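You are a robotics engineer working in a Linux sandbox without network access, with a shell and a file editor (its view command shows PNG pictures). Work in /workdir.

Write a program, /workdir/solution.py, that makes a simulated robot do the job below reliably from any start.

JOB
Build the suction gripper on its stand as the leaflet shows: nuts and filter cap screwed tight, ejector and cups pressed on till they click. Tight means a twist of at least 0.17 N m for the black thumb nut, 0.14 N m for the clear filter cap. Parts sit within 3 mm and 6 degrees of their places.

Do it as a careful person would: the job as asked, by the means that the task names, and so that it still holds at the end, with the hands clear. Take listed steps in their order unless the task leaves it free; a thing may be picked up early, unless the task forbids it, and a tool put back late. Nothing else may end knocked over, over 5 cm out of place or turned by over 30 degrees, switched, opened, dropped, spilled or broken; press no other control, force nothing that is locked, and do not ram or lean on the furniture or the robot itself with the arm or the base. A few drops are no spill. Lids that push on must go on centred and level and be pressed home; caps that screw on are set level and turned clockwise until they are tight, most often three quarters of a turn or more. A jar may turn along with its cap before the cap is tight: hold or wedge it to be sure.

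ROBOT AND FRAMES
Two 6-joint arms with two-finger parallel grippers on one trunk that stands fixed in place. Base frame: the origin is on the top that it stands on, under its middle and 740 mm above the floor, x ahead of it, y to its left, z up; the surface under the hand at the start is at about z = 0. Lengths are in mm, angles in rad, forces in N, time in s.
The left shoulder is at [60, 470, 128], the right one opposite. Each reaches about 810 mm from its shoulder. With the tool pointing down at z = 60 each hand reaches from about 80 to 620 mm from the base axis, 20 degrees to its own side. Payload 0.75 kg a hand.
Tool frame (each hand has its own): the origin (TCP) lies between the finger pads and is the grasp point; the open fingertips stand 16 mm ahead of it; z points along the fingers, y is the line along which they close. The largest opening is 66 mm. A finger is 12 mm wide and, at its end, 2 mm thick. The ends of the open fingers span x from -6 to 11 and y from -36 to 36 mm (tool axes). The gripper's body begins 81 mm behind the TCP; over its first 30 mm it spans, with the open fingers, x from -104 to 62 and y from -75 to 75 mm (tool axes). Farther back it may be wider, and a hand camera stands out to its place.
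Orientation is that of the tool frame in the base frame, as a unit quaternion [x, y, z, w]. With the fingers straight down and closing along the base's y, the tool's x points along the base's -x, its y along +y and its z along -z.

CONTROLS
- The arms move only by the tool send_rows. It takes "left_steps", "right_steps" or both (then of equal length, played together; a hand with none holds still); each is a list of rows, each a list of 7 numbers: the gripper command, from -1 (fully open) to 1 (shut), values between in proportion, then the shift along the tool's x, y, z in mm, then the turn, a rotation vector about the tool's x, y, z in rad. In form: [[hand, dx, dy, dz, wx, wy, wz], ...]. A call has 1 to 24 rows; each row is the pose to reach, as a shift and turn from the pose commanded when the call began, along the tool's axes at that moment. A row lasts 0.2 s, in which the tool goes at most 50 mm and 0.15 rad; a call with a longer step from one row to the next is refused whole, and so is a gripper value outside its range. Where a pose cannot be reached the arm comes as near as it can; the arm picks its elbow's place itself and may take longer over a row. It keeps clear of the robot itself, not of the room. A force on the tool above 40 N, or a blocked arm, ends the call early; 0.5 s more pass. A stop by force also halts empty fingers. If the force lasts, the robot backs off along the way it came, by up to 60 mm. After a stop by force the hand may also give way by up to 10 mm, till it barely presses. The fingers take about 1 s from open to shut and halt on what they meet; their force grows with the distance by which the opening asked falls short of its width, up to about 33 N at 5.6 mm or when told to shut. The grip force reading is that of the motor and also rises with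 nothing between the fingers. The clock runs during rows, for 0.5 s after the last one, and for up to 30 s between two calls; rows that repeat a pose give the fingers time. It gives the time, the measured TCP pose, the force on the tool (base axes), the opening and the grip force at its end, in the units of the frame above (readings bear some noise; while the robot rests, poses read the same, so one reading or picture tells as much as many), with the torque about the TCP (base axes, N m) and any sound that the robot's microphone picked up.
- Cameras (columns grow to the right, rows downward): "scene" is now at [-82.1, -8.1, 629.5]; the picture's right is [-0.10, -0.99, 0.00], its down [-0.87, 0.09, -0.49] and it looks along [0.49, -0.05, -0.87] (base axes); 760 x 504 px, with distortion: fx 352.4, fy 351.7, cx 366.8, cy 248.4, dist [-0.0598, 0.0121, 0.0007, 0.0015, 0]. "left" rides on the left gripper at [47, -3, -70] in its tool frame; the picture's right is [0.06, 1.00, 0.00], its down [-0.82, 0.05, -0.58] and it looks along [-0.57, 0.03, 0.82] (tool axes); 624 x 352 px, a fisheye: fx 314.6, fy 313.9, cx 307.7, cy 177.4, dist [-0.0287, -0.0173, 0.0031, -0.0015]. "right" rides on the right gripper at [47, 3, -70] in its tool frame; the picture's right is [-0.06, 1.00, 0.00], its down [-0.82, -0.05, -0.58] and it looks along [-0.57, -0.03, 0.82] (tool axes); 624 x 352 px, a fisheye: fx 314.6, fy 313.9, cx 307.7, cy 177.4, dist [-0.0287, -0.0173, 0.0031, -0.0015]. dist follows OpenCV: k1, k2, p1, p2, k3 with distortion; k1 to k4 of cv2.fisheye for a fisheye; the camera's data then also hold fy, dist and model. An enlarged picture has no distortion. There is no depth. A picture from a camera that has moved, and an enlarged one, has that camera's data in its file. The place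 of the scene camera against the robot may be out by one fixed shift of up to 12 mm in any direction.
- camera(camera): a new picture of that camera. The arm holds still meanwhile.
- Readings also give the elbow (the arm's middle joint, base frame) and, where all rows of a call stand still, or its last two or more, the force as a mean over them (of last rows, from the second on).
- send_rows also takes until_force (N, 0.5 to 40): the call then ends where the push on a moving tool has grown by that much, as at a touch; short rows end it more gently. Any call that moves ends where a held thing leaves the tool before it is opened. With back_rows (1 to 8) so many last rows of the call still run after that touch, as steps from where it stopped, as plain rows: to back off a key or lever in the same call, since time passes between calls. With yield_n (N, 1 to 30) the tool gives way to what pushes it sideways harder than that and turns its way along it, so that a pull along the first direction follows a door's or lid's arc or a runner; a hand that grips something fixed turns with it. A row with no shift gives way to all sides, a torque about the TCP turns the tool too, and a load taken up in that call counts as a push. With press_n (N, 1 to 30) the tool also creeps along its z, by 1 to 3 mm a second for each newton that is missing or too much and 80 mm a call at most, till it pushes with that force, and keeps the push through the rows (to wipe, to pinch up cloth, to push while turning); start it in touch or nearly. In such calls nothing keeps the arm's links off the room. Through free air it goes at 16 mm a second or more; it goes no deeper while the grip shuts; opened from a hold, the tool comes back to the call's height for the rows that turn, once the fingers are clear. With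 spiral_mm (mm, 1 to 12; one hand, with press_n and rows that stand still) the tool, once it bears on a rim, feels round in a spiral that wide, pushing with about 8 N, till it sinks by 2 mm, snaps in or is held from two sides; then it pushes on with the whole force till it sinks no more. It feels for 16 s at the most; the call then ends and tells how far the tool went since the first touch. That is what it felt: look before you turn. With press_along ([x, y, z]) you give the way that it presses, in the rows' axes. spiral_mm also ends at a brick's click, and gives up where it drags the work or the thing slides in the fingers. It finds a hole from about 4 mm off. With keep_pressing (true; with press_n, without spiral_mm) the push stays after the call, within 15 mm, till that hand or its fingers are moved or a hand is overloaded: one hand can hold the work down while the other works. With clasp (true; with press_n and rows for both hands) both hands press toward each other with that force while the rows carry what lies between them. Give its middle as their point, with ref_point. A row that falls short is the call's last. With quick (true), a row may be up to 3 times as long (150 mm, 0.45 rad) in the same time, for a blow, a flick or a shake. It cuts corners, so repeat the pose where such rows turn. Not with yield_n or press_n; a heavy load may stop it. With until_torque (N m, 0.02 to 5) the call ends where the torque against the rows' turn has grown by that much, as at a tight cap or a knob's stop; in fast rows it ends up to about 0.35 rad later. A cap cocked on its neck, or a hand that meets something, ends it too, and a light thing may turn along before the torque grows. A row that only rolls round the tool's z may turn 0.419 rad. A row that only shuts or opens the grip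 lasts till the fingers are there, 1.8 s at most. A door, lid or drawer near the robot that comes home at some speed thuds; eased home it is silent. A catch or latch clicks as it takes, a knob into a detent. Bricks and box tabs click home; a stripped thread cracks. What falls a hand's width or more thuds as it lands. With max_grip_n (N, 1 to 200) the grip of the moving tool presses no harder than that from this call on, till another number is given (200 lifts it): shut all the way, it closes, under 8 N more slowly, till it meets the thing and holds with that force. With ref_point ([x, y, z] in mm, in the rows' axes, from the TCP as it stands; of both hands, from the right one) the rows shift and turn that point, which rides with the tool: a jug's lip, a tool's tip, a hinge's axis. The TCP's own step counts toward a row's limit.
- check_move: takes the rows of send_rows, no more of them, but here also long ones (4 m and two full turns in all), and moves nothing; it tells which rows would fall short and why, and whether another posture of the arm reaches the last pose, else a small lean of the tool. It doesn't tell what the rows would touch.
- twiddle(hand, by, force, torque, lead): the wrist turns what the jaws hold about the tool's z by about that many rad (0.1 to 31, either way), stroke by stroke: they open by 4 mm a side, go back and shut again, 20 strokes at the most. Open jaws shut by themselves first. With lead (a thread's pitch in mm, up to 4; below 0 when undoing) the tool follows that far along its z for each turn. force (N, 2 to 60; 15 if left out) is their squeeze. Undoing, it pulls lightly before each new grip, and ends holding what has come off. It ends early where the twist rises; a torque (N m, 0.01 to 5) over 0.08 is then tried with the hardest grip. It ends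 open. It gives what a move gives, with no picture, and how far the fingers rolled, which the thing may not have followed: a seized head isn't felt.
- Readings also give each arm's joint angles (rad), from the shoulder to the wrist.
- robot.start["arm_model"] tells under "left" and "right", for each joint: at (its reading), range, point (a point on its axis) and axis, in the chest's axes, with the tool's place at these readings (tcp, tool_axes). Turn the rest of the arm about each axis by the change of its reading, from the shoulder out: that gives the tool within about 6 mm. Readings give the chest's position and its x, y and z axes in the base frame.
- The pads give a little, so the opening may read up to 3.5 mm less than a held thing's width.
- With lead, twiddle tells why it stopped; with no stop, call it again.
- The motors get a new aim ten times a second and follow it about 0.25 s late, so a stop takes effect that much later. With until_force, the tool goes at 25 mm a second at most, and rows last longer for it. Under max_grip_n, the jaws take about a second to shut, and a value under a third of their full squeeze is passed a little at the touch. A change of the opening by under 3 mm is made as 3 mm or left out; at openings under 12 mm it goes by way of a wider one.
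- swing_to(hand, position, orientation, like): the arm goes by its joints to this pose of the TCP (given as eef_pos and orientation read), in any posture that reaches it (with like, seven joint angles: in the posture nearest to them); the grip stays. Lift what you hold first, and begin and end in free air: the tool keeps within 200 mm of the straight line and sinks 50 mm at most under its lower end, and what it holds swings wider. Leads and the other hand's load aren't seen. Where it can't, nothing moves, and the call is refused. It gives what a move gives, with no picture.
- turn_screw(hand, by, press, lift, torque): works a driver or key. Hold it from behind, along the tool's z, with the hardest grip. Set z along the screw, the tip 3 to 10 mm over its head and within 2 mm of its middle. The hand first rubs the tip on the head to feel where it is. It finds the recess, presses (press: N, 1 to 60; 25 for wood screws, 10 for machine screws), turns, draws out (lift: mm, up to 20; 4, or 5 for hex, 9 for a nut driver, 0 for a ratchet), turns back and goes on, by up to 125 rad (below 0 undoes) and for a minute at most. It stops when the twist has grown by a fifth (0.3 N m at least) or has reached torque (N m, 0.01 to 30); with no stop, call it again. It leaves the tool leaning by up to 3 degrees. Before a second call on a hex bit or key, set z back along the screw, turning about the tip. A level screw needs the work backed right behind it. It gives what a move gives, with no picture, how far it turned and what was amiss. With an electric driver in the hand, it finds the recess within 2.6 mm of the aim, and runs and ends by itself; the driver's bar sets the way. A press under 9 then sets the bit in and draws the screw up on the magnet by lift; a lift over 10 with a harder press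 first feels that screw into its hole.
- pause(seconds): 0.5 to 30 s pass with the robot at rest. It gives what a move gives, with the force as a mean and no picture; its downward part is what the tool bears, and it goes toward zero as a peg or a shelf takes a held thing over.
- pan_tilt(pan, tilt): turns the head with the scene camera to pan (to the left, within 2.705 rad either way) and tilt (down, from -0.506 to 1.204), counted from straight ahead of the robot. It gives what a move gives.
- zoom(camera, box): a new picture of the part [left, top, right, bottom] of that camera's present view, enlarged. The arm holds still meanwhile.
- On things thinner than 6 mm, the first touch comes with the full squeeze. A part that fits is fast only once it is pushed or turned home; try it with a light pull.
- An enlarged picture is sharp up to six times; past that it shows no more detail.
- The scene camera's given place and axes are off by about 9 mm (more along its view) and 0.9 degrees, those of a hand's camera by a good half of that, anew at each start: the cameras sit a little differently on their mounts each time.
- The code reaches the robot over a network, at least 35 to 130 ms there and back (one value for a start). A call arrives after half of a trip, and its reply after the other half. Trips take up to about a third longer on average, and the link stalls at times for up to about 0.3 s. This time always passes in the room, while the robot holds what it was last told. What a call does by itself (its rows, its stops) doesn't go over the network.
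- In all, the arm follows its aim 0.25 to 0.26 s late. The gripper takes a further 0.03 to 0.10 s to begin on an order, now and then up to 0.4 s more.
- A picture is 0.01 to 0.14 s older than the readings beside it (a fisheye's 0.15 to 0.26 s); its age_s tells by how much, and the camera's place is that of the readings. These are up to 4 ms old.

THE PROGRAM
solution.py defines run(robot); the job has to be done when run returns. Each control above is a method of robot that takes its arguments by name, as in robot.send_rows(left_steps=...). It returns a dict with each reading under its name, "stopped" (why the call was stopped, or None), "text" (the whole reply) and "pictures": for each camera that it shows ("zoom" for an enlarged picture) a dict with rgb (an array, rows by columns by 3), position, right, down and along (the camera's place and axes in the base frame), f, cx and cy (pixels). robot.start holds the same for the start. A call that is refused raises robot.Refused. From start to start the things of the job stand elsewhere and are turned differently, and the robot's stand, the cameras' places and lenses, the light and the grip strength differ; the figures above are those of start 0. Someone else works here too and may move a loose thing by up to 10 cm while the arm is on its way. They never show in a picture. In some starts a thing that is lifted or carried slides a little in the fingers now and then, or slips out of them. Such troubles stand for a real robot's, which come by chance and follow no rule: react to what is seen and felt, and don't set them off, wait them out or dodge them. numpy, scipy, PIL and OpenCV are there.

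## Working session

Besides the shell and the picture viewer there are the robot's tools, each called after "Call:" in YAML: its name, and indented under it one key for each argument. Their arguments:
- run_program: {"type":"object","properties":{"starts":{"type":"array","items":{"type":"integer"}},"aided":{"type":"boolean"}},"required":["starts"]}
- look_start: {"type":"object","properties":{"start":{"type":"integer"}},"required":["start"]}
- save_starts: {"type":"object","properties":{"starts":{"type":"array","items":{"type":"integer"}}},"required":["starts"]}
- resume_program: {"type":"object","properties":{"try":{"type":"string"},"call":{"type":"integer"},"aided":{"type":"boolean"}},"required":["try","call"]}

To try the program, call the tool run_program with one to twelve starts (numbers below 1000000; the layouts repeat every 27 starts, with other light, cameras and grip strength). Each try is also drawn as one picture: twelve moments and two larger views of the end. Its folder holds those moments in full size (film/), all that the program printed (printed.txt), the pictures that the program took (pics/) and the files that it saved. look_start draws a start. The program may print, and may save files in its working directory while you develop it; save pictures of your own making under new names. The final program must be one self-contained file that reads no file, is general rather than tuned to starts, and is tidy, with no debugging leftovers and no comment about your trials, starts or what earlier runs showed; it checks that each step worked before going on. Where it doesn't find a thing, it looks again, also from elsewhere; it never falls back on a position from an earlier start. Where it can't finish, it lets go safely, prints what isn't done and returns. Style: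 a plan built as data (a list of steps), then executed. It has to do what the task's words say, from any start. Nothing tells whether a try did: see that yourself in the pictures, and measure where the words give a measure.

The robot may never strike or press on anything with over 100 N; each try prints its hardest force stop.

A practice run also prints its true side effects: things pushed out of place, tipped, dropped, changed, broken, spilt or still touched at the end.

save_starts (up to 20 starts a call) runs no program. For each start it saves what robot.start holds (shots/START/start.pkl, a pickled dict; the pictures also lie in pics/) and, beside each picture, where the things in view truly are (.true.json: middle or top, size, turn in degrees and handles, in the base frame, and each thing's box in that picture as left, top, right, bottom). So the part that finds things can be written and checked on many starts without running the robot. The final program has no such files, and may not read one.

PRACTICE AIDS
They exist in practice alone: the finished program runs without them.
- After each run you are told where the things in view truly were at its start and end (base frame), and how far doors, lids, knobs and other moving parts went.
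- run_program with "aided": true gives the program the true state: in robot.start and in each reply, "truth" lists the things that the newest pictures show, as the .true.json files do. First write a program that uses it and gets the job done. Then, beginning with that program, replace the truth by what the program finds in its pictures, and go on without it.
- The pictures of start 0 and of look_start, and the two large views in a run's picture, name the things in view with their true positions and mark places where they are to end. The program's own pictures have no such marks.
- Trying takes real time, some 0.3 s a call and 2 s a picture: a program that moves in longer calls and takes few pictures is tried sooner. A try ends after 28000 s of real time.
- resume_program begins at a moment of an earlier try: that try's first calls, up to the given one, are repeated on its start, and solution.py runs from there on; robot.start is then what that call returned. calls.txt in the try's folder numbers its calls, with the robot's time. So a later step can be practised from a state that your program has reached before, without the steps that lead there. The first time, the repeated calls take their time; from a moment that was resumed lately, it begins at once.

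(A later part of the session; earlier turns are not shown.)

```bash
cd /workdir; cat src/20_*.py src/25_*.py
```

```text
# ---------------------------------------------------------------- solids and their edges

PAINTS = ("plain", "red", "yellow", "blue", "pink", "dark", "light", "grey")


class Prism:
    """A convex solid, given by its corners."""

    def __init__(self, corners, paint="plain"):
        self.paint = PAINTS.index(paint)
        self.corners = np.array(corners, float)
        hull = ConvexHull(self.corners)
        planes = hull.equations
        self.planes = planes[np.unique(planes.round(3), axis=0, return_index=True)[1]]
        self.faces, self.lines = self.corners[hull.simplices], []
        for face, neighbours in enumerate(hull.neighbors):
            for other in neighbours[neighbours > face]:
                if planes[face, :3] @ planes[other, :3] < 0.97:
                    a, b = np.intersect1d(hull.simplices[face], hull.simplices[other])
                    self.lines.append((self.corners[a], self.corners[b], planes[face], planes[other]))

    def edges(self, eye, step):
        for a, b, one, other in self.lines:
            facing = [plane[:3] @ eye + plane[3] > 0 for plane in (one, other)]
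            if any(facing):
                yield line_edge(a, b, unit(one[:3] + other[:3]), step, 0 if all(facing) else self.paint)

    def hides(self, points, rays):
        height = points @ self.planes[:, :3].T + self.planes[:, 3]
        rate = rays @ self.planes[:, :3].T
        cut = -height / np.where(np.abs(rate) < 1e-9, 1e-9, rate)
        enter = np.where(rate <= -1e-9, cut, 0).max(1)
        return np.maximum(enter, 0) < np.where(rate > -1e-9, cut, 1).min(1)

    def skin(self, step):
        patches = []
        for face in self.faces:
            sides = np.linalg.norm(np.roll(face, 1, 0) - np.roll(face, -1, 0), axis=1)
            corner, a, b = np.roll(face, -sides.argmax(), 0)
            u, v = np.meshgrid(*[np.linspace(0, 1, int(norm(end - corner) / step) + 2) for end in (a, b)])
            inside = u + v < 1.001
            patches.append(corner + np.outer(u[inside], a - corner) + np.outer(v[inside], b - corner))
        return np.unique(np.vstack(patches).round(2), axis=0)


def block(x, y, z, paint="plain"):
    return Prism([(a, b, c) for a in x for b in y for c in z], paint)


class Lathe:
    """A solid of revolution about an upright axis; its outline is a rising list of (radius, height)."""

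    def __init__(self, outline, paint="plain", at=(0.0, 0.0)):
        self.paint = PAINTS.index(paint)
        self.outline = np.array(outline, float)
        self.at = np.r_[at, 0.0]
        low, high = self.outline[:-1], self.outline[1:]
        rising = high[:, 1] - low[:, 1] > 1e-3
        self.low, self.high = low[rising], high[rising]
        self.slope = (self.high[:, 0] - self.low[:, 0]) / (self.high[:, 1] - self.low[:, 1])
        along = unit(high - low)
        self.normals = np.vstack([[0, -1], np.c_[along[:, 1], -along[:, 0]], [0, 1]])

    def edges(self, eye, step):
        eye = eye - self.at
        for (radius, z), below, above in zip(self.outline, self.normals, self.normals[1:]):
            if below @ above < 0.9:
                points, tangents, radial = circle(radius, z, step)
                sight = eye - points
                facing = [(radial * sight).sum(1) * n[0] + sight[:, 2] * n[1] > 0 for n in (below, above)]
                out = unit(below + above)
                seen = facing[0] | facing[1]
                paint = np.where(facing[0] & facing[1], 0, self.paint)
                yield points[seen] + self.at, tangents[seen], (radial * out[0] + UP * out[1])[seen], paint[seen]
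        away, bearing = max(np.hypot(eye[0], eye[1]), 1e-6), heading(eye)
        for low, high, slope in zip(self.low, self.high, self.slope):
            cosine = (low[0] + slope * (eye[2] - low[1])) / away
            if abs(cosine) < 1:
                for side in (-1, 1):
                    angle = bearing + side * np.arccos(cosine)
                    radial = np.array([np.cos(angle), np.sin(angle), 0.0])
                    a, b = (self.at + radial * r + UP * z for r, z in (low, high))
                    yield line_edge(a, b, unit(radial - UP * slope), step, self.paint)

    def hides(self, points, rays):
        points = points - self.at
        climb = np.where(np.abs(rays[:, 2:]) < 1e-6, 1e-6, rays[:, 2:])
        a, b = (self.low[:, 1] - points[:, 2:]) / climb, (self.high[:, 1] - points[:, 2:]) / climb
        first, last = np.maximum(np.minimum(a, b), 0), np.minimum(np.maximum(a, b), 1)
        radius, growth = self.low[:, 0] + self.slope * (points[:, 2:] - self.low[:, 1]), self.slope * climb
        square = (rays[:, :2] ** 2).sum(1)[:, None] - growth ** 2
        linear = (rays[:, :2] * points[:, :2]).sum(1)[:, None] - radius * growth
        fixed = (points[:, :2] ** 2).sum(1)[:, None] - radius ** 2
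        nearest = np.clip(-linear / np.maximum(square, 1e-9), first, last)
        least = np.min([square * t * t + 2 * linear * t + fixed for t in (first, last, nearest)], 0)
        return ((least < 0) & (first < last)).any(1)

    def skin(self, step):
        rings = []
        closed = np.vstack([[0.5, self.outline[0, 1]], self.outline, [0.5, self.outline[-1, 1]]])
        for a, b in zip(closed, closed[1:]):
            for share in np.linspace(0, 1, int(norm(b - a) / step) + 1, endpoint=False):
                rings.append(circle(*(a + share * (b - a)), step)[0])
        return np.vstack(rings) + self.at


class Opening:
    """The rim of a round hole or a square pocket in a level face."""

    def __init__(self, at, size, paint="plain", facing=1):
        self.at, self.size, self.paint, self.facing = np.array(at, float), size, PAINTS.index(paint), facing

    def edges(self, eye, step):
        if (eye[2] - self.at[2]) * self.facing < 0.15 * norm(eye - self.at):
            return
        lift = UP * self.facing * 0.3
        if np.isscalar(self.size):
            points, tangents, radial = circle(self.size, 0.0, step / 1.5)
            yield points + self.at, tangents, unit(lift - radial), np.full(len(points), self.paint)
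        else:
            corners = np.array([[1, 1, 0], [-1, 1, 0], [-1, -1, 0], [1, -1, 0]]) * np.r_[self.size, 0]
            for a, b in zip(corners, np.roll(corners, -1, 0)):
                yield line_edge(a + self.at, b + self.at, unit(lift - unit(a + b)), step, self.paint)


def circle(radius, z, step):
    angles = np.linspace(0, 2 * np.pi, max(8, int(2 * np.pi * radius / step)), endpoint=False)
    radial = np.c_[np.cos(angles), np.sin(angles), np.zeros(len(angles))]
    return radial * radius + UP * z, np.c_[-radial[:, 1], radial[:, 0], radial[:, 2]], radial


def line_edge(a, b, out, step, paint):
    count = max(1, int(norm(b - a) / step))
    shares = (np.arange(count)[:, None] + 0.5) / count
    return a + shares * (b - a), np.tile(unit(b - a), (count, 1)), np.tile(out, (count, 1)), np.full(count, paint)


class Shape:
    """A rigid thing made of solids and openings; its rough solids take up room, but their edges aren't sought."""

    def __init__(self, *pieces, rough=(), spacing=2.5):
        self.pieces = pieces
        self.solids = [piece for piece in (*pieces, *rough) if not isinstance(piece, Opening)]
        self.skin = np.vstack([solid.skin(spacing) for solid in self.solids])
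        self.dots = np.vstack([solid.skin(2.5 * spacing) for solid in self.solids])
        self.low, self.high = self.skin.min(0), self.skin.max(0)
        self.middle = (self.low + self.high) / 2
        self.radius = float(np.linalg.norm(self.skin - self.middle, axis=1).max())

    def edges(self, eye, step):
        """Points, tangents, outward directions and paints of the edges that face the eye."""
        found = [edge for piece in self.pieces for edge in piece.edges(eye, step)]
        return [np.concatenate(column) for column in zip(*found)]

    def hides(self, points, eye):
        rays = eye - points
        share = np.clip(((self.middle - points) * rays).sum(1) / (rays ** 2).sum(1), 0, 1)
        near = np.linalg.norm(points + share[:, None] * rays - self.middle, axis=1) < self.radius + 1
        hidden = np.zeros(len(points), bool)
        if near.any():
            hidden[near] = np.any([solid.hides(points[near], rays[near]) for solid in self.solids], 0)
        return hidden


class Body:
    """A shape at a pose."""

    def __init__(self, shape, pose):
        self.shape, self.pose = shape, pose

    @property
    def middle(self):
        return apply(self.pose, self.shape.middle)

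    @property
    def skin(self):
        return apply(self.pose, self.shape.skin)
# ---------------------------------------------------------------- drawings (mm; z is up as built)

PIN_PLACES = ((-43.0, 0.0), (81.0, -20.0))
STUD_PLACES = ((-104.0, 0.0), (18.0, 0.0))
PLUNGER_PLACES = ((-68.0, 16.0), (-18.0, 16.0), (-68.0, -16.0), (-18.0, -16.0))
BOSS_PLACE, POCKET_PLACE = (101.0, 0.0), (59.0, 5.0)
STAND_TOP = 28.0

STAND = Shape(
    block((-108, 107), (-45, 45), (0, 10.6), "grey"),
    block((-93, -23), (-24, 24), (10.6, 27), "light"),
    block((47, 97), (-27, 24), (10.6, 27), "light"),
    block((-130.6, 130.2), (-13, 13), (0, 2.3), "grey"),
    *[Lathe([(3, 27), (3, 40.2), (1.3, 43)], at=place) for place in PIN_PLACES])
MANIFOLD = Shape(
    block((-121, 121), (-28, 28), (0, 20), "blue"),
    Lathe([(12, 20), (12, 27), (11, 28), (3, 28), (3, 37.5), (1.6, 40)], at=BOSS_PLACE),
    *[Lathe([(7, 20), (7, 23), (3, 23), (3, 44), (2, 46)], at=place) for place in STUD_PLACES],
    *[Opening((*place, 20), 5.35) for place in PLUNGER_PLACES],
    *[Opening((*place, 20), 3.5) for place in PIN_PLACES],
    Opening((*POCKET_PLACE, 20), (5.4, 12.4)))
KEEPER = Shape(
    block((-74, 74), (-26, 26), (0, 8), "light"),
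    *[Opening((x, y, 8), 5.5) for x in (-25, 25) for y in (-16, 16)],
    *[Opening((x, 0, 8), 3.5) for x in (-61, 61)])
KEEPER_REST = Shape(block((-60, 60), (-17, 17), (0, 12), "pink"))
LONG_TRAY = Shape(
    block((-120, 120), (-30, 30), (0, 14), "pink"),
    Opening((-2, 0, 14), 8.0), Opening((100, 5, 14), (6.0, 13.0)))
WIDE_TRAY = Shape(
    block((-95, 95), (-45, 45), (0, 18), "pink"),
    *[Opening((x, y, 18), radius) for x in (-69, -23, 23, 69) for y, radius in ((24, 8.0), (-24, 5.7))])
PLUNGER = Shape(
    Lathe([(4.2, 0), (5, 1), (5, 12), (8, 12), (8, 15), (5, 15), (5, 29)], "yellow"),
    Lathe([(4.8, 29), (4.8, 42)]),
    Lathe([(5, 42), (5, 44.5), (3, 46), (3, 52.7), (1.6, 55)], "yellow"))
NUT = Shape(Lathe([(7, 0), (7, 5), (11.7, 5), (11.7, 15)], "dark"),
            Opening((0, 0, 15), 4.0), Opening((0, 0, 0), 4.0, facing=-1))
FILTER = Shape(Lathe([(7, 0), (7, 22)], "grey"), Opening((0, 0, 22), 3.5), Opening((0, 0, 0), 3.5, facing=-1))
CAP = Shape(Lathe([(16.2, 0), (16.2, 12)], "dark"), Lathe([(15.3, 12), (15.3, 36)], "grey"),
            Opening((0, 0, 0), 12.5, facing=-1))
CUP = Shape(Lathe([(7, 0), (7, 11), (10.5, 14), (8.1, 17), (10.5, 20), (8.1, 22.5), (11, 27)], "red"),
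            Opening((0, 0, 0), 3.2, facing=-1))
EJECTOR = Shape(
    block((-9, 9), (-20, 20), (8, 37), "grey"), block((-5, 5), (-7, 17), (0, 8), "dark"),
    Lathe([(6.9, 37), (6.9, 55.5)], "yellow", at=(0, 9.7)),
    Lathe([(5.2, 37), (5.2, 44), (4.3, 44), (4.3, 53)], at=(0, -10.7)),
    Lathe([(4.6, 53), (4.6, 56)], "blue", at=(0, -10.7)))
LEAFLET = Shape(Prism([(x, y, z) for x in (-210, 210) for y, z in ((0, 0), (146, 265), (193, 0))], "light"), spacing=3)
ARM_BASE = Shape(
    Prism([(a * x, b * y, z) for x, y in ((101.6, 42.1), (42.1, 101.6))
           for a in (-1, 1) for b in (-1, 1) for z in (0, 7.5)], "dark"),
    block((-140, -60), (-55.3, 55.3), (0, 7.5), "dark"),
    rough=[Lathe([(68, 7), (68, 128)]), block((-200, -62), (-47, 47), (0, 70))], spacing=3)
MAST = Shape(
    Lathe([(54, 0), (54, 12)], at=(4, 0)), block((-42, 46), (-42, 42), (0, 70)),
    Prism([(x, y, z) for x, z in ((-40, 70), (30, 70), (-125, 420), (-60, 420)) for y in (-24, 24)]), spacing=3)


@functools.cache
def hand_shape(opening):
    """A hand in its tool frame, with its fingers so many mm apart."""
    blade = [(x, y, z) for z, xs, ys in ((16, (-1.6, 8.5), (0, 1.5)), (-25, (-16.5, 16.5), (4.3, 19.3)))
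             for x in xs for y in ys]
    root = [(x, y, z) for z, half, outer in ((-24, 16.5, 20), (-38, 24, 29), (-81, 30, 29))
            for x in (-half, half) for y in (4.5, outer)]
    blades, roots = ([Prism([(x, side * (y + opening / 2), z) for x, y, z in corners], "dark") for side in (-1, 1)]
                     for corners in (blade, root))
    spur = Prism([(x, y, z) for x, z in ((-102, -96), (-64, -114), (-73, -134), (-111, -117)) for y in (-21, 21)])
    palm = [block((-28, 28), (-66, 66), (-105, -81)), block((-32, 32), (-32, 32), (-200, -105)), spur]
    return Shape(*blades, rough=[*roots, *palm], spacing=16)


@functools.cache
def hand_points(opening):
    """Points on the fingers' blades, and on the rest of the hand with its camera."""
    solids = [*hand_shape(opening).solids, block((32, 62), (-14, 14), (-105, -62))]
    return [np.vstack([solid.skin(step) for solid in group]) for group, step in ((solids[:2], 5), (solids[2:], 18))]
```

```bash
cd /workdir; cat src/30_*.py
```

```text
# ---------------------------------------------------------------- pictures and model fitting

BENCH_COLOUR = np.array([135.0, 152.0, 141.0])
FAINTEST_EDGE = 0.09
DRAWS = np.vstack([np.zeros(6), np.random.default_rng(0).normal(size=(3000, 6))])


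def neutral(warm, cool):
    return [(0.055 + 0.6 * warm + 0.4 * cool) / 0.06, (0.13 - warm) / 0.1, (cool + 0.2) / 0.1, (0.25 - cool) / 0.1]


# Each test takes log(red / green), log(blue / green) and the log of the brightness against the bench's.
PAINT_TESTS = {
    "red": lambda warm, cool, level: [(warm - 2 * cool - 0.6) / 0.35, (warm - 0.42) / 0.2],
    "yellow": lambda warm, cool, level: [(-0.33 - cool) / 0.25, (0.45 - warm) / 0.2, (warm + 0.08) / 0.1],
    "blue": lambda warm, cool, level: [(cool - warm - 0.4) / 0.3],
    "pink": lambda warm, cool, level: [(warm - 0.12) / 0.12, (cool + 0.02) / 0.06, (0.65 - warm) / 0.2],
    "dark": lambda warm, cool, level: [(-0.66 - level) / 0.4, (0.2 - np.abs(warm)) / 0.15, (0.2 - np.abs(cool)) / 0.15],
    "light": lambda warm, cool, level: [(level + 0.2) / 0.3, *neutral(warm, cool)],
    "grey": lambda warm, cool, level: neutral(warm, cool),
    "bench": lambda warm, cool, level: [-neutral(warm, cool)[0], (0.08 - cool) / 0.1, (cool + 0.3) / 0.1],
}


class View:
    """An enlarged (pinhole) picture, with the pose of its camera in the base frame and what rides with it."""

    def __init__(self, picture, pose, balance=(1.0, 1.0, 1.0)):
        self.rgb = picture["rgb"].astype(np.float32) * np.float32(balance)
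        self.f, self.centre = picture["f"], np.array([picture["cx"], picture["cy"]])
        self.size = np.array(self.rgb.shape[1::-1])
        self.pose, self.riders = pose, []
        self.tone = cv2.GaussianBlur(np.sqrt(self.rgb + 4), (0, 0), 0.8)
        self.maps = {}

    @property
    def covers(self):
        return [Body(rider.shape, self.pose @ rider.pose) for rider in self.riders]

    def white_balance(self):
        """The gains that give the bench top its usual colour."""
        r, g, b = colours = np.log(self.rgb[::3, ::3].reshape(-1, 3).T + 6)
        green = (g - 0.6 * r - 0.4 * b > 0.04) & (b - r < 0.35) & (g > 4.2)
        return BENCH_COLOUR / (np.exp(np.median(colours[:, green], 1)) - 6) if green.mean() > 0.05 else np.ones(3)

    def project(self, points):
        local = apply(inverse(self.pose), points)
        return local[..., :2] / np.maximum(local[..., 2:], 1e-3) * self.f + self.centre

    def rays(self, pixels):
        flat = (np.asarray(pixels, float) - self.centre) / self.f
        return np.concatenate([flat, np.ones_like(flat[..., :1])], -1) @ self.pose[:3, :3].T

    def on_level(self, pixels, z):
        rays = self.rays(pixels)
        return self.pose[:3, 3] + rays * (z - self.pose[2, 3]) / np.minimum(rays[..., 2:], -1e-3)

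    def scale(self, point):
        """Pixels per mm at this point."""
        return self.f / max(apply(inverse(self.pose), point)[2], 20.0)

    def holds(self, pixels, margin=3):
        return ((pixels > margin) & (pixels < self.size - 1 - margin)).all(-1)

    def behind(self, points, body, depth=0.0):
        """Which points the body hides, if they lay deeper by so much along their lines of sight."""
        back, eye = inverse(body.pose), self.pose[:3, 3]
        return body.shape.hides(apply(back, points + depth * unit(points - eye)), apply(back, eye))

    def share_seen(self, body, others):
        """How much of the body lies in the picture, with nothing known in front of it."""
        points = apply(body.pose, body.shape.dots)
        seen = self.holds(self.project(points))
        for other in (*others, *self.covers):
            if other is not body and seen.any():
                seen &= ~self.behind(points, other, -2.0)
        return seen.mean()

    def paint(self, name):
        """How much each pixel looks like this paint, from 0 to 1."""
        if "colour" not in self.maps:
            r, g, b = cv2.split(np.log(cv2.GaussianBlur(self.rgb, (0, 0), 1.0) + 6))
            self.maps["colour"] = r - g, b - g, (r + g + b) / 3 - np.log(BENCH_COLOUR.mean() + 6)
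        if name not in self.maps:
            self.maps[name] = np.clip(np.minimum.reduce(PAINT_TESTS[name](*self.maps["colour"])) + 0.5, 0, 1)
        return self.maps[name]

    def grain(self, blur):
        """The direction (as a doubled angle) and clarity of the edges round each pixel."""
        blur = 1.5 ** round(np.log(max(blur, 1)) / np.log(1.5))
        if "grain" not in self.maps:
            gx, gy = (cv2.Sobel(self.tone, cv2.CV_32F, a, 1 - a, scale=1 / 8) for a in (1, 0))
            xx, yy, xy = (cv2.transform(a * b, np.ones((1, 3))) for a, b in ((gx, gx), (gy, gy), (gx, gy)))
            self.maps["grain"] = np.dstack([xx - yy, 2 * xy]) / (xx + yy + 0.15 ** 2)[..., None]
        if blur not in self.maps:
            self.maps[blur] = cv2.GaussianBlur(self.maps["grain"], (0, 0), blur) * max(1, blur / 2)
        return self.maps[blur]

    def edges(self, body, others=(), step=6.0):
        """The body's edges that this view should show: local points, pixels, outward normals, paints."""
        local_eye = apply(inverse(body.pose), self.pose[:3, 3])
        spacing = max(step / self.scale(body.middle), body.shape.radius / 90)
        points, tangents, outs, paints = body.shape.edges(local_eye, spacing)
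        world = apply(body.pose, points)
        pixels = self.project(world)
        keep = np.flatnonzero(self.holds(pixels))
        keep = keep[~body.shape.hides((points + 0.25 * outs)[keep], local_eye)]
        lifted = apply(body.pose, points + 0.25 * outs)
        for other in (*others, *self.covers):
            if other is not body and len(keep):
                keep = keep[~self.behind(lifted[keep], other)]
        along = self.project(world[keep] + 0.1 * tangents[keep] @ body.pose[:3, :3].T) - pixels[keep]
        normals = unit(along[:, ::-1] * [1, -1])
        outward = ((self.project(lifted[keep]) - pixels[keep]) * normals).sum(1)
        return points[keep], pixels[keep], normals * np.where(outward < 0, -1, 1)[:, None], paints[keep]

    def sample(self, image, pixels):
        return cv2.remap(image, pixels.astype(np.float32), None, cv2.INTER_LINEAR, borderMode=cv2.BORDER_REPLICATE)

    def steps_across(self, pixels, normals, reach):
        """The three clearest steps in tone along each normal: their offsets and strengths."""
        offsets = np.arange(-reach - 2, reach + 3.0)
        line = pixels[:, None] + offsets[:, None] * normals[:, None]
        aside = (normals[:, ::-1] * [1, -1])[:, None] * 1.3
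        tones = sum(self.sample(self.tone, line + k * aside) for k in (-1, 0, 1)) / 3
        slope = np.linalg.norm(tones[:, 2:] - tones[:, :-2], axis=2) / 2
        before, middle, after = slope[:, :-2], slope[:, 1:-1], slope[:, 2:]
        peaks = np.where((middle >= before) & (middle > after), middle, 0)
        place = offsets[2:-2] + 0.5 * (before - after) / np.minimum(before - 2 * middle + after, -1e-6)
        best = np.argsort(-peaks, 1)[:, :3]
        strength = np.take_along_axis(peaks, best, 1)
        strength[(strength < FAINTEST_EDGE) | (strength < 0.25 * strength[:, :1])] = 0
        return np.take_along_axis(place, best, 1), strength


class Sketch:
    """The edges that one picture shows of a body, pinned to its shape, by which it can be followed."""

    def __init__(self, view, body):
        points, pixels, normals, _ = view.edges(body, step=3.0)
        places, strengths = view.steps_across(pixels, normals, 3) if len(points) else np.zeros((2, 0, 1))
        relative, clear = inverse(view.pose) @ body.pose, strengths[:, 0] > 0.2
        outs, tangents = (np.c_[flat, 0 * points[:, 0]] @ relative[:3, :3] for flat in (normals, normals[:, ::-1] * [1, -1]))
        points = points + outs * places[:, :1] * apply(relative, points)[:, 2:] / view.f
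        self.marks = points[clear], tangents[clear], outs[clear], np.zeros(clear.sum(), int)
        self.middle, self.radius = body.shape.middle, body.shape.radius
        self.score = max(score(view, Body(self, body.pose)), 0.2)

    def edges(self, eye, step):
        return self.marks

    @staticmethod
    def hides(points, eye):
        return np.zeros(len(points), bool)


def stiffness(spread):
    """Information matrix of independent spreads (mm, mm, mm, degrees, degrees, degrees)."""
    return np.diag(1 / (np.array(spread, float) * [1, 1, 1, DEGREE, DEGREE, DEGREE]) ** 2)


def fit(views, bodies, free, others=(), reaches=(10, 5, 3), anchors=None):
    """Move the free bodies and views until the bodies' edges lie on the edges in the pictures.

    free maps a body or view to the information matrix, along its own axes, that ties it to its anchor, or else
    to its present pose. Returns the joint information matrix.
    """
    movers = list(free)
    anchors = [(anchors or {}).get(mover, mover.pose) for mover in movers]
    prior = block_diag(*free.values())
    information = prior
    for reach in reaches:
        marks = []
        for view in views:
            for body in bodies:
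                points, pixels, normals, _ = view.edges(body, (*bodies, *others))
                if len(points):
                    places, strengths = view.steps_across(pixels, normals, reach)
                    levels = (pixels * normals).sum(1)[:, None] + places
                    marks.append((view, body, points, normals, levels, strengths))
        for width in np.geomspace(reach * 1.3, max(reach * 0.45, 1.4), 5):
            information = prior.copy()
            pull = prior @ np.concatenate([offset(m.pose, a) for m, a in zip(movers, anchors)])
            for view, body, points, normals, levels, strengths in marks:
                relative = inverse(view.pose) @ body.pose
                local = apply(relative, points)
                flat = local[:, :2] / local[:, 2:]
                misses = ((flat * view.f + view.centre) * normals).sum(1)[:, None] - levels
                trust = np.clip(1 - (misses / width) ** 2, 0, 1) ** 2 * np.minimum(strengths / 0.35, 1)
                pick = trust.argmax(1)[:, None]
                miss, weight = (np.take_along_axis(v, pick, 1)[:, 0] for v in (misses, trust))
                slope = np.c_[normals, -(normals * flat).sum(1)] * view.f / local[:, 2:]
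                rows = np.zeros((len(points), 6 * len(movers)))
                if body in free:
                    own, k = slope @ relative[:3, :3], 6 * movers.index(body)
                    rows[:, k:k + 6] = np.c_[own, np.cross(points, own)]
                if view in free:
                    k = 6 * movers.index(view)
                    rows[:, k:k + 6] = -np.c_[slope, np.cross(local, slope)]
                weight = weight / (0.35 * width) ** 2 * min(1, 80 / max(weight.sum(), 1))
                information += rows.T @ (rows * weight[:, None])
                pull += rows.T @ (miss * weight)
            step = -np.linalg.solve(information, pull)
            for k, mover in enumerate(movers):
                mover.pose = nudged(mover.pose, step[6 * k:6 * k + 6])
    return information


def camera_pose(picture):
    axes = np.c_[picture["right"], picture["down"], picture["along"]]
    return frame(Rotation.from_matrix(axes).as_matrix(), picture["position"])


def stitched(pictures):
    """One picture made of enlargements from a camera that stood still."""
    f = np.mean([picture["f"] for picture in pictures])
    spans = np.array([(np.array([(0, 0), p["rgb"].shape[1::-1]]) - [p["cx"], p["cy"]]) * f / p["f"] for p in pictures])
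    low = spans[:, 0].min(0)
    width, height = (spans[:, 1].max(0) - low).astype(int)
    canvas = np.zeros((height, width, 3), np.uint8)
    for picture, (corner, _) in zip(pictures, spans):
        placing = np.c_[np.eye(2) * f / picture["f"], corner - low]
        cv2.warpAffine(picture["rgb"], placing, (width, height), canvas, cv2.INTER_LINEAR, cv2.BORDER_TRANSPARENT)
    return dict(pictures[0], rgb=canvas, f=f, cx=-low[0], cy=-low[1])


def agreement(view, bodies, moves, blur, others=()):
    """For each rigid move of the bodies, how well their edges and paints agree with the picture (1 is perfect)."""
    marks = [view.edges(body, (*bodies, *others)) for body in bodies]
    points = np.vstack([apply(body.pose, mark[0]) for body, mark in zip(bodies, marks)])
    normals, paints = (np.concatenate([mark[k] for mark in marks]) for k in (2, 3))
    if len(points) < 4:
        return np.zeros(len(moves))
    seen = (inverse(view.pose) @ moves).astype(np.float32)
    local = points.astype(np.float32) @ seen[:, :3, :3].transpose(0, 2, 1) + seen[:, None, :3, 3]
    pixels = local[..., :2] / np.maximum(local[..., 2:], 1) * np.float32(view.f) + view.centre.astype(np.float32)
    weights = np.c_[normals[:, 0] ** 2 - normals[:, 1] ** 2, 2 * normals[:, 0] * normals[:, 1]].astype(np.float32)
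    lines = (np.einsum("mpk,pk->mp", view.sample(view.grain(blur), pixels), weights) * view.holds(pixels)).sum(1)
    contrast = 0
    for paint in set(paints) - {0}:
        edge, out = pixels[:, paints == paint], normals[paints == paint].astype(np.float32) * (1.5 + blur)
        inside, outside = (view.sample(view.paint(PAINTS[paint]), edge + way * out) for way in (-1, 1))
        contrast = contrast + (inside - 0.7 * outside).sum(1)
    return 0.6 * lines / (len(points) + 6) + 0.5 * contrast / ((paints > 0).sum() + 4)


def score(view, body, others=()):
    return float(agreement(view, [body], np.eye(4)[None], np.clip(0.5 * view.scale(body.middle), 1, 1.5), others)[0])


def shifts(reach, step):
    """Moves that cover a level disc."""
    marks = np.arange(-round(reach / step), round(reach / step) + 1) * step
    return np.array([shift(x, y) for x in marks for y in marks if np.hypot(x, y) <= reach + step / 2])


def tied(body, spread, axes=np.eye(3)):
    """The information matrix for a body whose middle may shift and turn by these spreads along the given axes."""
    turn = axes.T @ body.pose[:3, :3]
    lever = np.cross(np.eye(3), body.shape.middle).T
    motion = np.block([[turn, turn @ lever], [0 * turn, turn]])
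    return motion.T @ stiffness(spread) @ motion


def locate(view, bodies, mover, information, others=(), loose=()):
    """Find the pose of the mover, which is the view or the one body, within the spread that its information allows.

    Loose bodies may give a little meanwhile. Returns the bodies' agreement there, and the information then.
    """
    start, root = mover.pose, np.linalg.cholesky(np.linalg.inv(information))
    middles = np.array([body.middle for body in bodies])
    depth = max(np.linalg.norm(middles - view.pose[:3, 3], axis=1).min(), 80)
    lever = depth if mover is view else mover.shape.radius
    spread = np.linalg.norm(root * np.repeat([1, lever], 3)[:, None]) * view.f / depth / 1.5
    best, share = np.zeros(6), 1.3
    while share * spread > 2.5:
        draws = best + share * DRAWS[:3000 if share > 1 and spread > 10 else 900]
        steps = draws @ root.T
        nudges = np.tile(np.eye(4), (len(steps), 1, 1))
        nudges[:, :3, :3], nudges[:, :3, 3] = Rotation.from_rotvec(steps[:, 3:]).as_matrix(), steps[:, :3]
        moves = mover.pose @ np.linalg.inv(start @ nudges) if mover is view else start @ nudges @ inverse(mover.pose)
        scores = agreement(view, bodies, moves, np.clip(share * spread / 4, 1.5, 8), others)
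        choice = (scores - 0.003 * (draws ** 2).sum(1)).argmax()
        best, mover.pose, share = draws[choice], start @ nudges[choice], share * 0.42
    kept = {body: body.pose for body in loose}
    free = {mover: information} | {body: tied(body, (0.8, 0.8, 0.2, 0.05, 0.05, 0.25)) for body in loose}
    known = fit([view], bodies, free, others, (6, 4, 2), {mover: start})
    result = float(agreement(view, bodies, np.eye(4)[None], 1.5, others)[0])
    for body, pose in kept.items():
        body.pose = pose
    return result, np.linalg.inv(np.linalg.inv(known)[:6, :6])


def pursue(view, body, spreads, axes, others, enough):
    """Fit a body that is about where it is thought to be, within ever wider spreads till its score is enough."""
    start, tries = body.pose, []
    for spread in spreads:
        body.pose = start
        result, _ = locate(view, [body], body, tied(body, spread, axes), others)
        tries.append((result - 0.08 * enough * len(tries), result, body.pose))
        if result > enough:
            break
    _, result, body.pose = max(tries, key=lambda entry: entry[0])
    _DEV['tries'] = [round(t[1], 2) for t in tries]  #DEV
    return result
```

```bash
cd /workdir; cat src/35_*.py
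```

```text
# ---------------------------------------------------------------- kinds of things, and finding them

ROUND = 24
POOR_SCORE, FAIR_SCORE, GOOD_SCORE = 0.34, 0.45, 0.58
BACKBOARD = 130
SOFT_GRIP, FULL_GRIP = 10, 200


class Kind:
    """A kind of thing: its shape, the patch of paint that gives it away, and the ways it rests on a level top."""

    def __init__(self, name, shape, paint, patch, mark, count=1, rests=(np.eye(3),), rare=(), folds=1, lift=0):
        self.name, self.shape, self.count, self.folds, self.lift = name, shape, count, folds, lift
        self.paint, self.patch, self.mark = paint, np.array(patch), np.array(mark, float)
        self.small, self.squeeze = shape.radius < 50, SOFT_GRIP if name == "cup" else FULL_GRIP
        self.rests, self.rare = ([self.resting(turn) for turn in turns] for turns in (rests, rare))

    def resting(self, turn):
        """The pose with this turn that has its lowest point at z = 0 and its middle over the origin."""
        middle = turn @ self.shape.middle
        return frame(turn, (-middle[0], -middle[1], -(self.shape.skin @ turn[2]).min()))

    def turned(self, rest, step):
        """The rest in all the headings that can be told apart."""
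        folds = self.folds if abs(rest[2, 2]) > 0.99 else 1
        return [frame(rot_z(yaw * DEGREE)) @ rest for yaw in np.arange(0, 360 / folds, step)]

    def like(self, pose, other):
        """Of the poses that look the same as this one, the nearest to the other."""
        turn = pose[:3, :3].T @ other[:3, :3]
        spin, step = np.arctan2(turn[1, 0] - turn[0, 1], turn[0, 0] + turn[1, 1]), 2 * np.pi / self.folds
        return pose @ frame(rot_z(spin if self.folds == ROUND else round(spin / step) * step))

    def squared(self, pose):
        """A pose that looks the same; a round thing's y axis is made level."""
        side = np.cross(UP, pose[:3, 2]) if abs(pose[2, 2]) < 0.995 else np.array([0.0, 1.0, 0.0])
        return self.like(pose, frame(swing(pose[:3, 1], unit(side)) @ pose[:3, :3])) if self.folds == ROUND else pose


def tipped(*degrees):
    return [rot_x(angle * DEGREE) for angle in degrees]


KINDS = {kind.name: kind for kind in (
    Kind("leaflet", LEAFLET, "light", (420, 40), (0, 20, 0)),
    Kind("manifold", MANIFOLD, "blue", (242, 62), (0, 0, 12)),
    Kind("stand", STAND, "grey", (215, 94), (0, 0, 7)),
    Kind("wide tray", WIDE_TRAY, "pink", (192, 98), (0, 0, 10)),
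    Kind("long tray", LONG_TRAY, "pink", (242, 66), (0, 0, 8)),
    Kind("keeper", KEEPER, "light", (148, 52), (0, 0, 8), folds=2, lift=12),
    Kind("ejector", EJECTOR, "yellow", (14, 14), (0, 9.7, 47), 1,
         [rot_y(np.pi / 2), rot_y(-np.pi / 2), np.eye(3)], tipped(90, -90)),
    Kind("cup", CUP, "red", (20, 20), (0, 0, 15), 4, tipped(0, 88, 180), tipped(60, 120), ROUND),
    Kind("plunger", PLUNGER, "yellow", (14, 14), (0, 0, 15), 4, tipped(0), tipped(30, 55, 78, 98), ROUND),
    Kind("cap", CAP, "grey", (32, 32), (0, 0, 20), 1, tipped(0), tipped(92, 180), ROUND),
    Kind("nut", NUT, "dark", (20, 20), (0, 0, 10), 2, tipped(0, 90, 180), tipped(45), ROUND),
    Kind("filter", FILTER, "light", (14, 14), (0, 0, 17), 1, tipped(0), tipped(90), ROUND))}


class Thing(Body):
    def __init__(self, kind, pose):
        super().__init__(kind.shape, pose)
        self.kind, self.origin, self.score, self.fitted, self.lost = kind, pose, 0.0, False, False


class Relief:
    """The height of what stands on the bench, cell by cell."""

    CELL, CORNER, SIZE = 2.0, np.array([-260.0, -760.0]), (540, 760)

    def __init__(self, bodies):
        heights = np.zeros(self.SIZE, np.float32)
        for body in bodies:
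            skin = body.skin
            np.maximum.at(heights, self.cells(skin), skin[:, 2].astype(np.float32))
        self.widened = {0: cv2.morphologyEx(heights, cv2.MORPH_CLOSE, np.ones((3, 3), np.uint8))}

    def cells(self, points):
        cells = ((points[..., :2] - self.CORNER) / self.CELL + 0.5).astype(int)
        return tuple(np.clip(cells[..., k], 0, size - 1) for k, size in enumerate(self.SIZE))

    def grown(self, margin):
        """The greatest height within the margin of each cell; a margin below 0 gives the least."""
        if margin not in self.widened:
            size = 2 * round(abs(margin) / self.CELL) + 1
            disc = cv2.getStructuringElement(cv2.MORPH_ELLIPSE if size < 30 else cv2.MORPH_RECT, (size, size))
            self.widened[margin] = (cv2.dilate if margin > 0 else cv2.erode)(self.widened[0], disc)
        return self.widened[margin]

    def at(self, points, margin=0):
        return self.grown(margin)[self.cells(points)]


def level_grid(middle, reach, cell):
    marks = np.arange(-reach, reach + cell / 2, cell)
    return np.stack(np.meshgrid(marks + middle[0], marks + middle[1], middle[2:], indexing="ij"), -1)[:, :, 0]


def patches(view, kind, middle, reach):
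    """Where the picture shows a patch of the kind's paint and size: points and headings, the clearest first."""
    cell = 2.0 if kind.small else 4.0
    grid = level_grid((*middle[:2], kind.mark[2] + kind.lift), reach, cell)
    pixels = view.project(grid)
    paint = view.sample(view.paint(kind.paint), pixels) * view.holds(pixels)
    inner, outer = (tuple(((kind.patch[::-1] + rim) / cell / 2).astype(int) * 2 + 1) for rim in (-2, 6 * cell))
    share, size, found = np.prod(inner) / np.prod(outer), len(grid), []
    for yaw in (0,) if kind.small else range(0, 180, 3):
        turning = cv2.getRotationMatrix2D(((size - 1) / 2,) * 2, -yaw, 1)
        turned = cv2.warpAffine(paint, turning, (size, size))
        inside = cv2.blur(turned, inner)
        contrast = inside - 0.85 * (cv2.blur(turned, outer) - share * inside) / (1 - share)
        peaks = (contrast > 0.22) & (contrast >= cv2.dilate(contrast, np.ones((9, 9))))
        for row, column in np.argwhere(peaks):
            point = grid[size // 2, size // 2] + rot_z(yaw * DEGREE) @ (grid[row, column] - grid[size // 2, size // 2])
            found.append((contrast[row, column], point, yaw * DEGREE))
    return [(point, yaw) for _, point, yaw in sorted(found, key=lambda entry: -entry[0])]


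class Bench:
    """Everything known about the bench and what stands on it."""

    def __init__(self):
        self.fixtures = [Body(ARM_BASE, shift(*shoulder[:2])) for shoulder in SHOULDERS.values()]
        self.fixtures.append(Body(MAST, np.eye(4)))
        self.things, self.low, self.high = [], Relief.CORNER, np.array([800.0, 750.0])

    def bodies(self, without=()):
        return [body for body in self.fixtures + self.things if body not in without]

    def named(self, name):
        return [thing for thing in self.things if thing.kind.name == name]

    def loose(self, name):
        return [thing for thing in self.named(name) if not thing.fitted]

    def landmarks(self):
        return [thing for thing in self.things if not thing.kind.small and thing.kind.name != "leaflet"]

    def relief(self, without=()):
        """The relief of all that is known, with a wall to the right of the bench and a board behind it."""
        relief = Relief(self.bodies(without))
        far, right = relief.cells(np.array([self.high[0], self.low[1]]))
        relief.widened[0][far:], relief.widened[0][:, :right] = BACKBOARD, 2000
        return relief

    def trace(self, view):
        """Take the edges of the bench top from a picture of all of it."""
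        grid = level_grid((300, 0, 0), 760, 4)
        pixels = view.project(grid)
        green = (view.sample(view.paint("bench"), pixels) > 0.6) & view.holds(pixels)
        green = cv2.morphologyEx(green.astype(np.uint8), cv2.MORPH_OPEN, np.ones((7, 7), np.uint8))
        _, labels, sizes, _ = cv2.connectedComponentsWithStats(cv2.dilate(green, np.ones((25, 25), np.uint8)))
        top = grid[(green > 0) & (labels == 1 + sizes[1:, cv2.CC_STAT_AREA].argmax())][:, :2]
        self.low, self.high = top.min(0), top.max(0)

    def inset(self, points):
        """How far points lie inside the bench's edges."""
        return np.minimum(points[..., :2] - self.low, self.high - points[..., :2]).min(-1)

    def candidates(self, view, kind, known, middle=(280, 0), reach=680, rare=False):
        """Things of this kind that the picture may show among the known bodies, each with its score."""
        slabs = [body for body in known if isinstance(body, Thing) and not body.kind.small]
        ground = Relief(slabs)
        tops = {round(body.pose[2, 3] + solid.corners[:, 2].max()) for body in slabs
                for solid in body.shape.solids if isinstance(solid, Prism)}
        levels = sorted(top for top in tops | {0} if top < 70) if kind.small else [kind.lift]
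        screens = [body for body in (*known, *view.covers) if body not in slabs or body.kind.name == "leaflet"]
        found, tried, wanted = [], [], kind.count - sum(body in known for body in self.named(kind.name))
        for point, yaw in patches(view, kind, middle, reach):
            if len(tried) > (24 if kind.small else 8) or sum(thing.score > GOOD_SCORE for thing in found) >= wanted:
                break
            if (self.inset(point) < 3 or any(norm(point - other) < 0.6 * kind.patch[1] for other in tried)
                    or any(view.behind(point[None], body, 40 * kind.small)[0] for body in screens)):
                continue
            tried.append(point)
            near = [body for body in known if norm(body.middle - point) < body.shape.radius + kind.shape.radius + 90]
            guesses = []
            for rest, level in itertools.product(kind.rare if rare else kind.rests, levels):
                mark = view.on_level(view.project(point), level + apply(rest, kind.mark)[2])
                if kind.small and not ground.at(mark, -14) - 2 < level < ground.at(mark, 14) + 2:
                    continue
                turns = kind.turned(rest, 300 / kind.shape.radius) if kind.small else [frame(rot_z(yaw + a)) for a in (0, np.pi)]
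                poses = [shift(*(mark - apply(turn, kind.mark))) @ turn for turn in turns]
                guesses.append(self.best_guess(view, kind, poses, near))
                guesses[-1].score -= self.misfit(guesses[-1], ground) / 2
            guesses = [guess for guess in sorted(guesses, key=lambda guess: -guess.score)[:4] if guess.score > 0.27]
            for thing in guesses:
                lean = 8 if rare else 0.05
                fit([view], [thing], {thing: tied(thing, (4, 4, 0.05 + rare, lean, lean, 10))}, near, (7, 4, 2))
                thing.score = score(view, thing, near) - 0.05 * rare - self.misfit(thing, ground)
            if guesses:
                found.append(max(guesses, key=lambda guess: guess.score))
                screens += [found[-1]] * (found[-1].score > GOOD_SCORE)
        return found

    @staticmethod
    def best_guess(view, kind, poses, near):
        scale, step = view.scale(poses[0][:3, 3]), 2.0 if kind.small else 3.0
        moves, best = shifts(8 * step, step), Thing(kind, poses[0])
        for pose in poses:
            scores = agreement(view, [Body(kind.shape, pose)], moves, 0.6 * step * scale, near)
            if scores.max() > best.score:
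                best.pose, best.score = moves[scores.argmax()] @ pose, scores.max()
        return best

    @staticmethod
    def misfit(thing, ground):
        """A penalty for sinking into what is known, or for floating beside it."""
        skin = thing.skin
        sunk = (ground.at(skin, -2) - skin[:, 2]).max()
        afloat = skin[:, 2].min() - ground.at(thing.middle, 4) if thing.kind.small else 0
        return float(np.clip(max(sunk, afloat) - 2.5, 0, 6) * 0.04)

    def add_best(self, view, candidates):
        """Take in the best candidates that don't overlap what is there, up to each kind's count."""
        for thing in sorted(candidates, key=lambda candidate: -candidate.score):
            if thing.score > FAIR_SCORE and len(self.named(thing.kind.name)) < thing.kind.count:
                if not any(overlap(view, thing, other) for other in self.things if other.kind.small == thing.kind.small):
                    self.things.append(thing)

    def find(self, view, kinds, **region):
        """Take in the missing things of these kinds that the picture shows; large ones first, rare rests last."""
        groups = [[kind] for kind in kinds if not kind.small] + [[kind for kind in kinds if kind.small]]
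        for group, rare in itertools.product(groups, (False, True)):
            self.add_best(view, [thing for kind in group if len(self.named(kind.name)) < kind.count
                                 for thing in self.candidates(view, kind, self.bodies(), rare=rare, **region)])

    def update(self, view, hints):
        """Drop the loose things that are gone from their places, and find them again."""
        self.things = [thing for thing in self.things if not thing.lost]
        known = self.bodies()
        self.things = [thing for thing in self.things
                       if thing.fitted or score(view, thing, known) > GOOD_SCORE or view.share_seen(thing, known) < 0.4]
        for hint in hints:
            hint.score = pursue(view, hint, [(1.5, 1.5, 3, 1, 1, 1)], np.eye(3), self.bodies(), GOOD_SCORE)
        self.add_best(view, [hint for hint in hints if hint.score > GOOD_SCORE])
        self.find(view, KINDS.values())


def overlap(view, thing, other):
    """Whether the picture shows the thing's mark, or most of it, in the same place as the other."""
    shared = view.behind(apply(thing.pose, np.vstack([thing.kind.mark, thing.shape.dots])), other, 80)
    return shared[0] or shared.mean() > 0.5
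```

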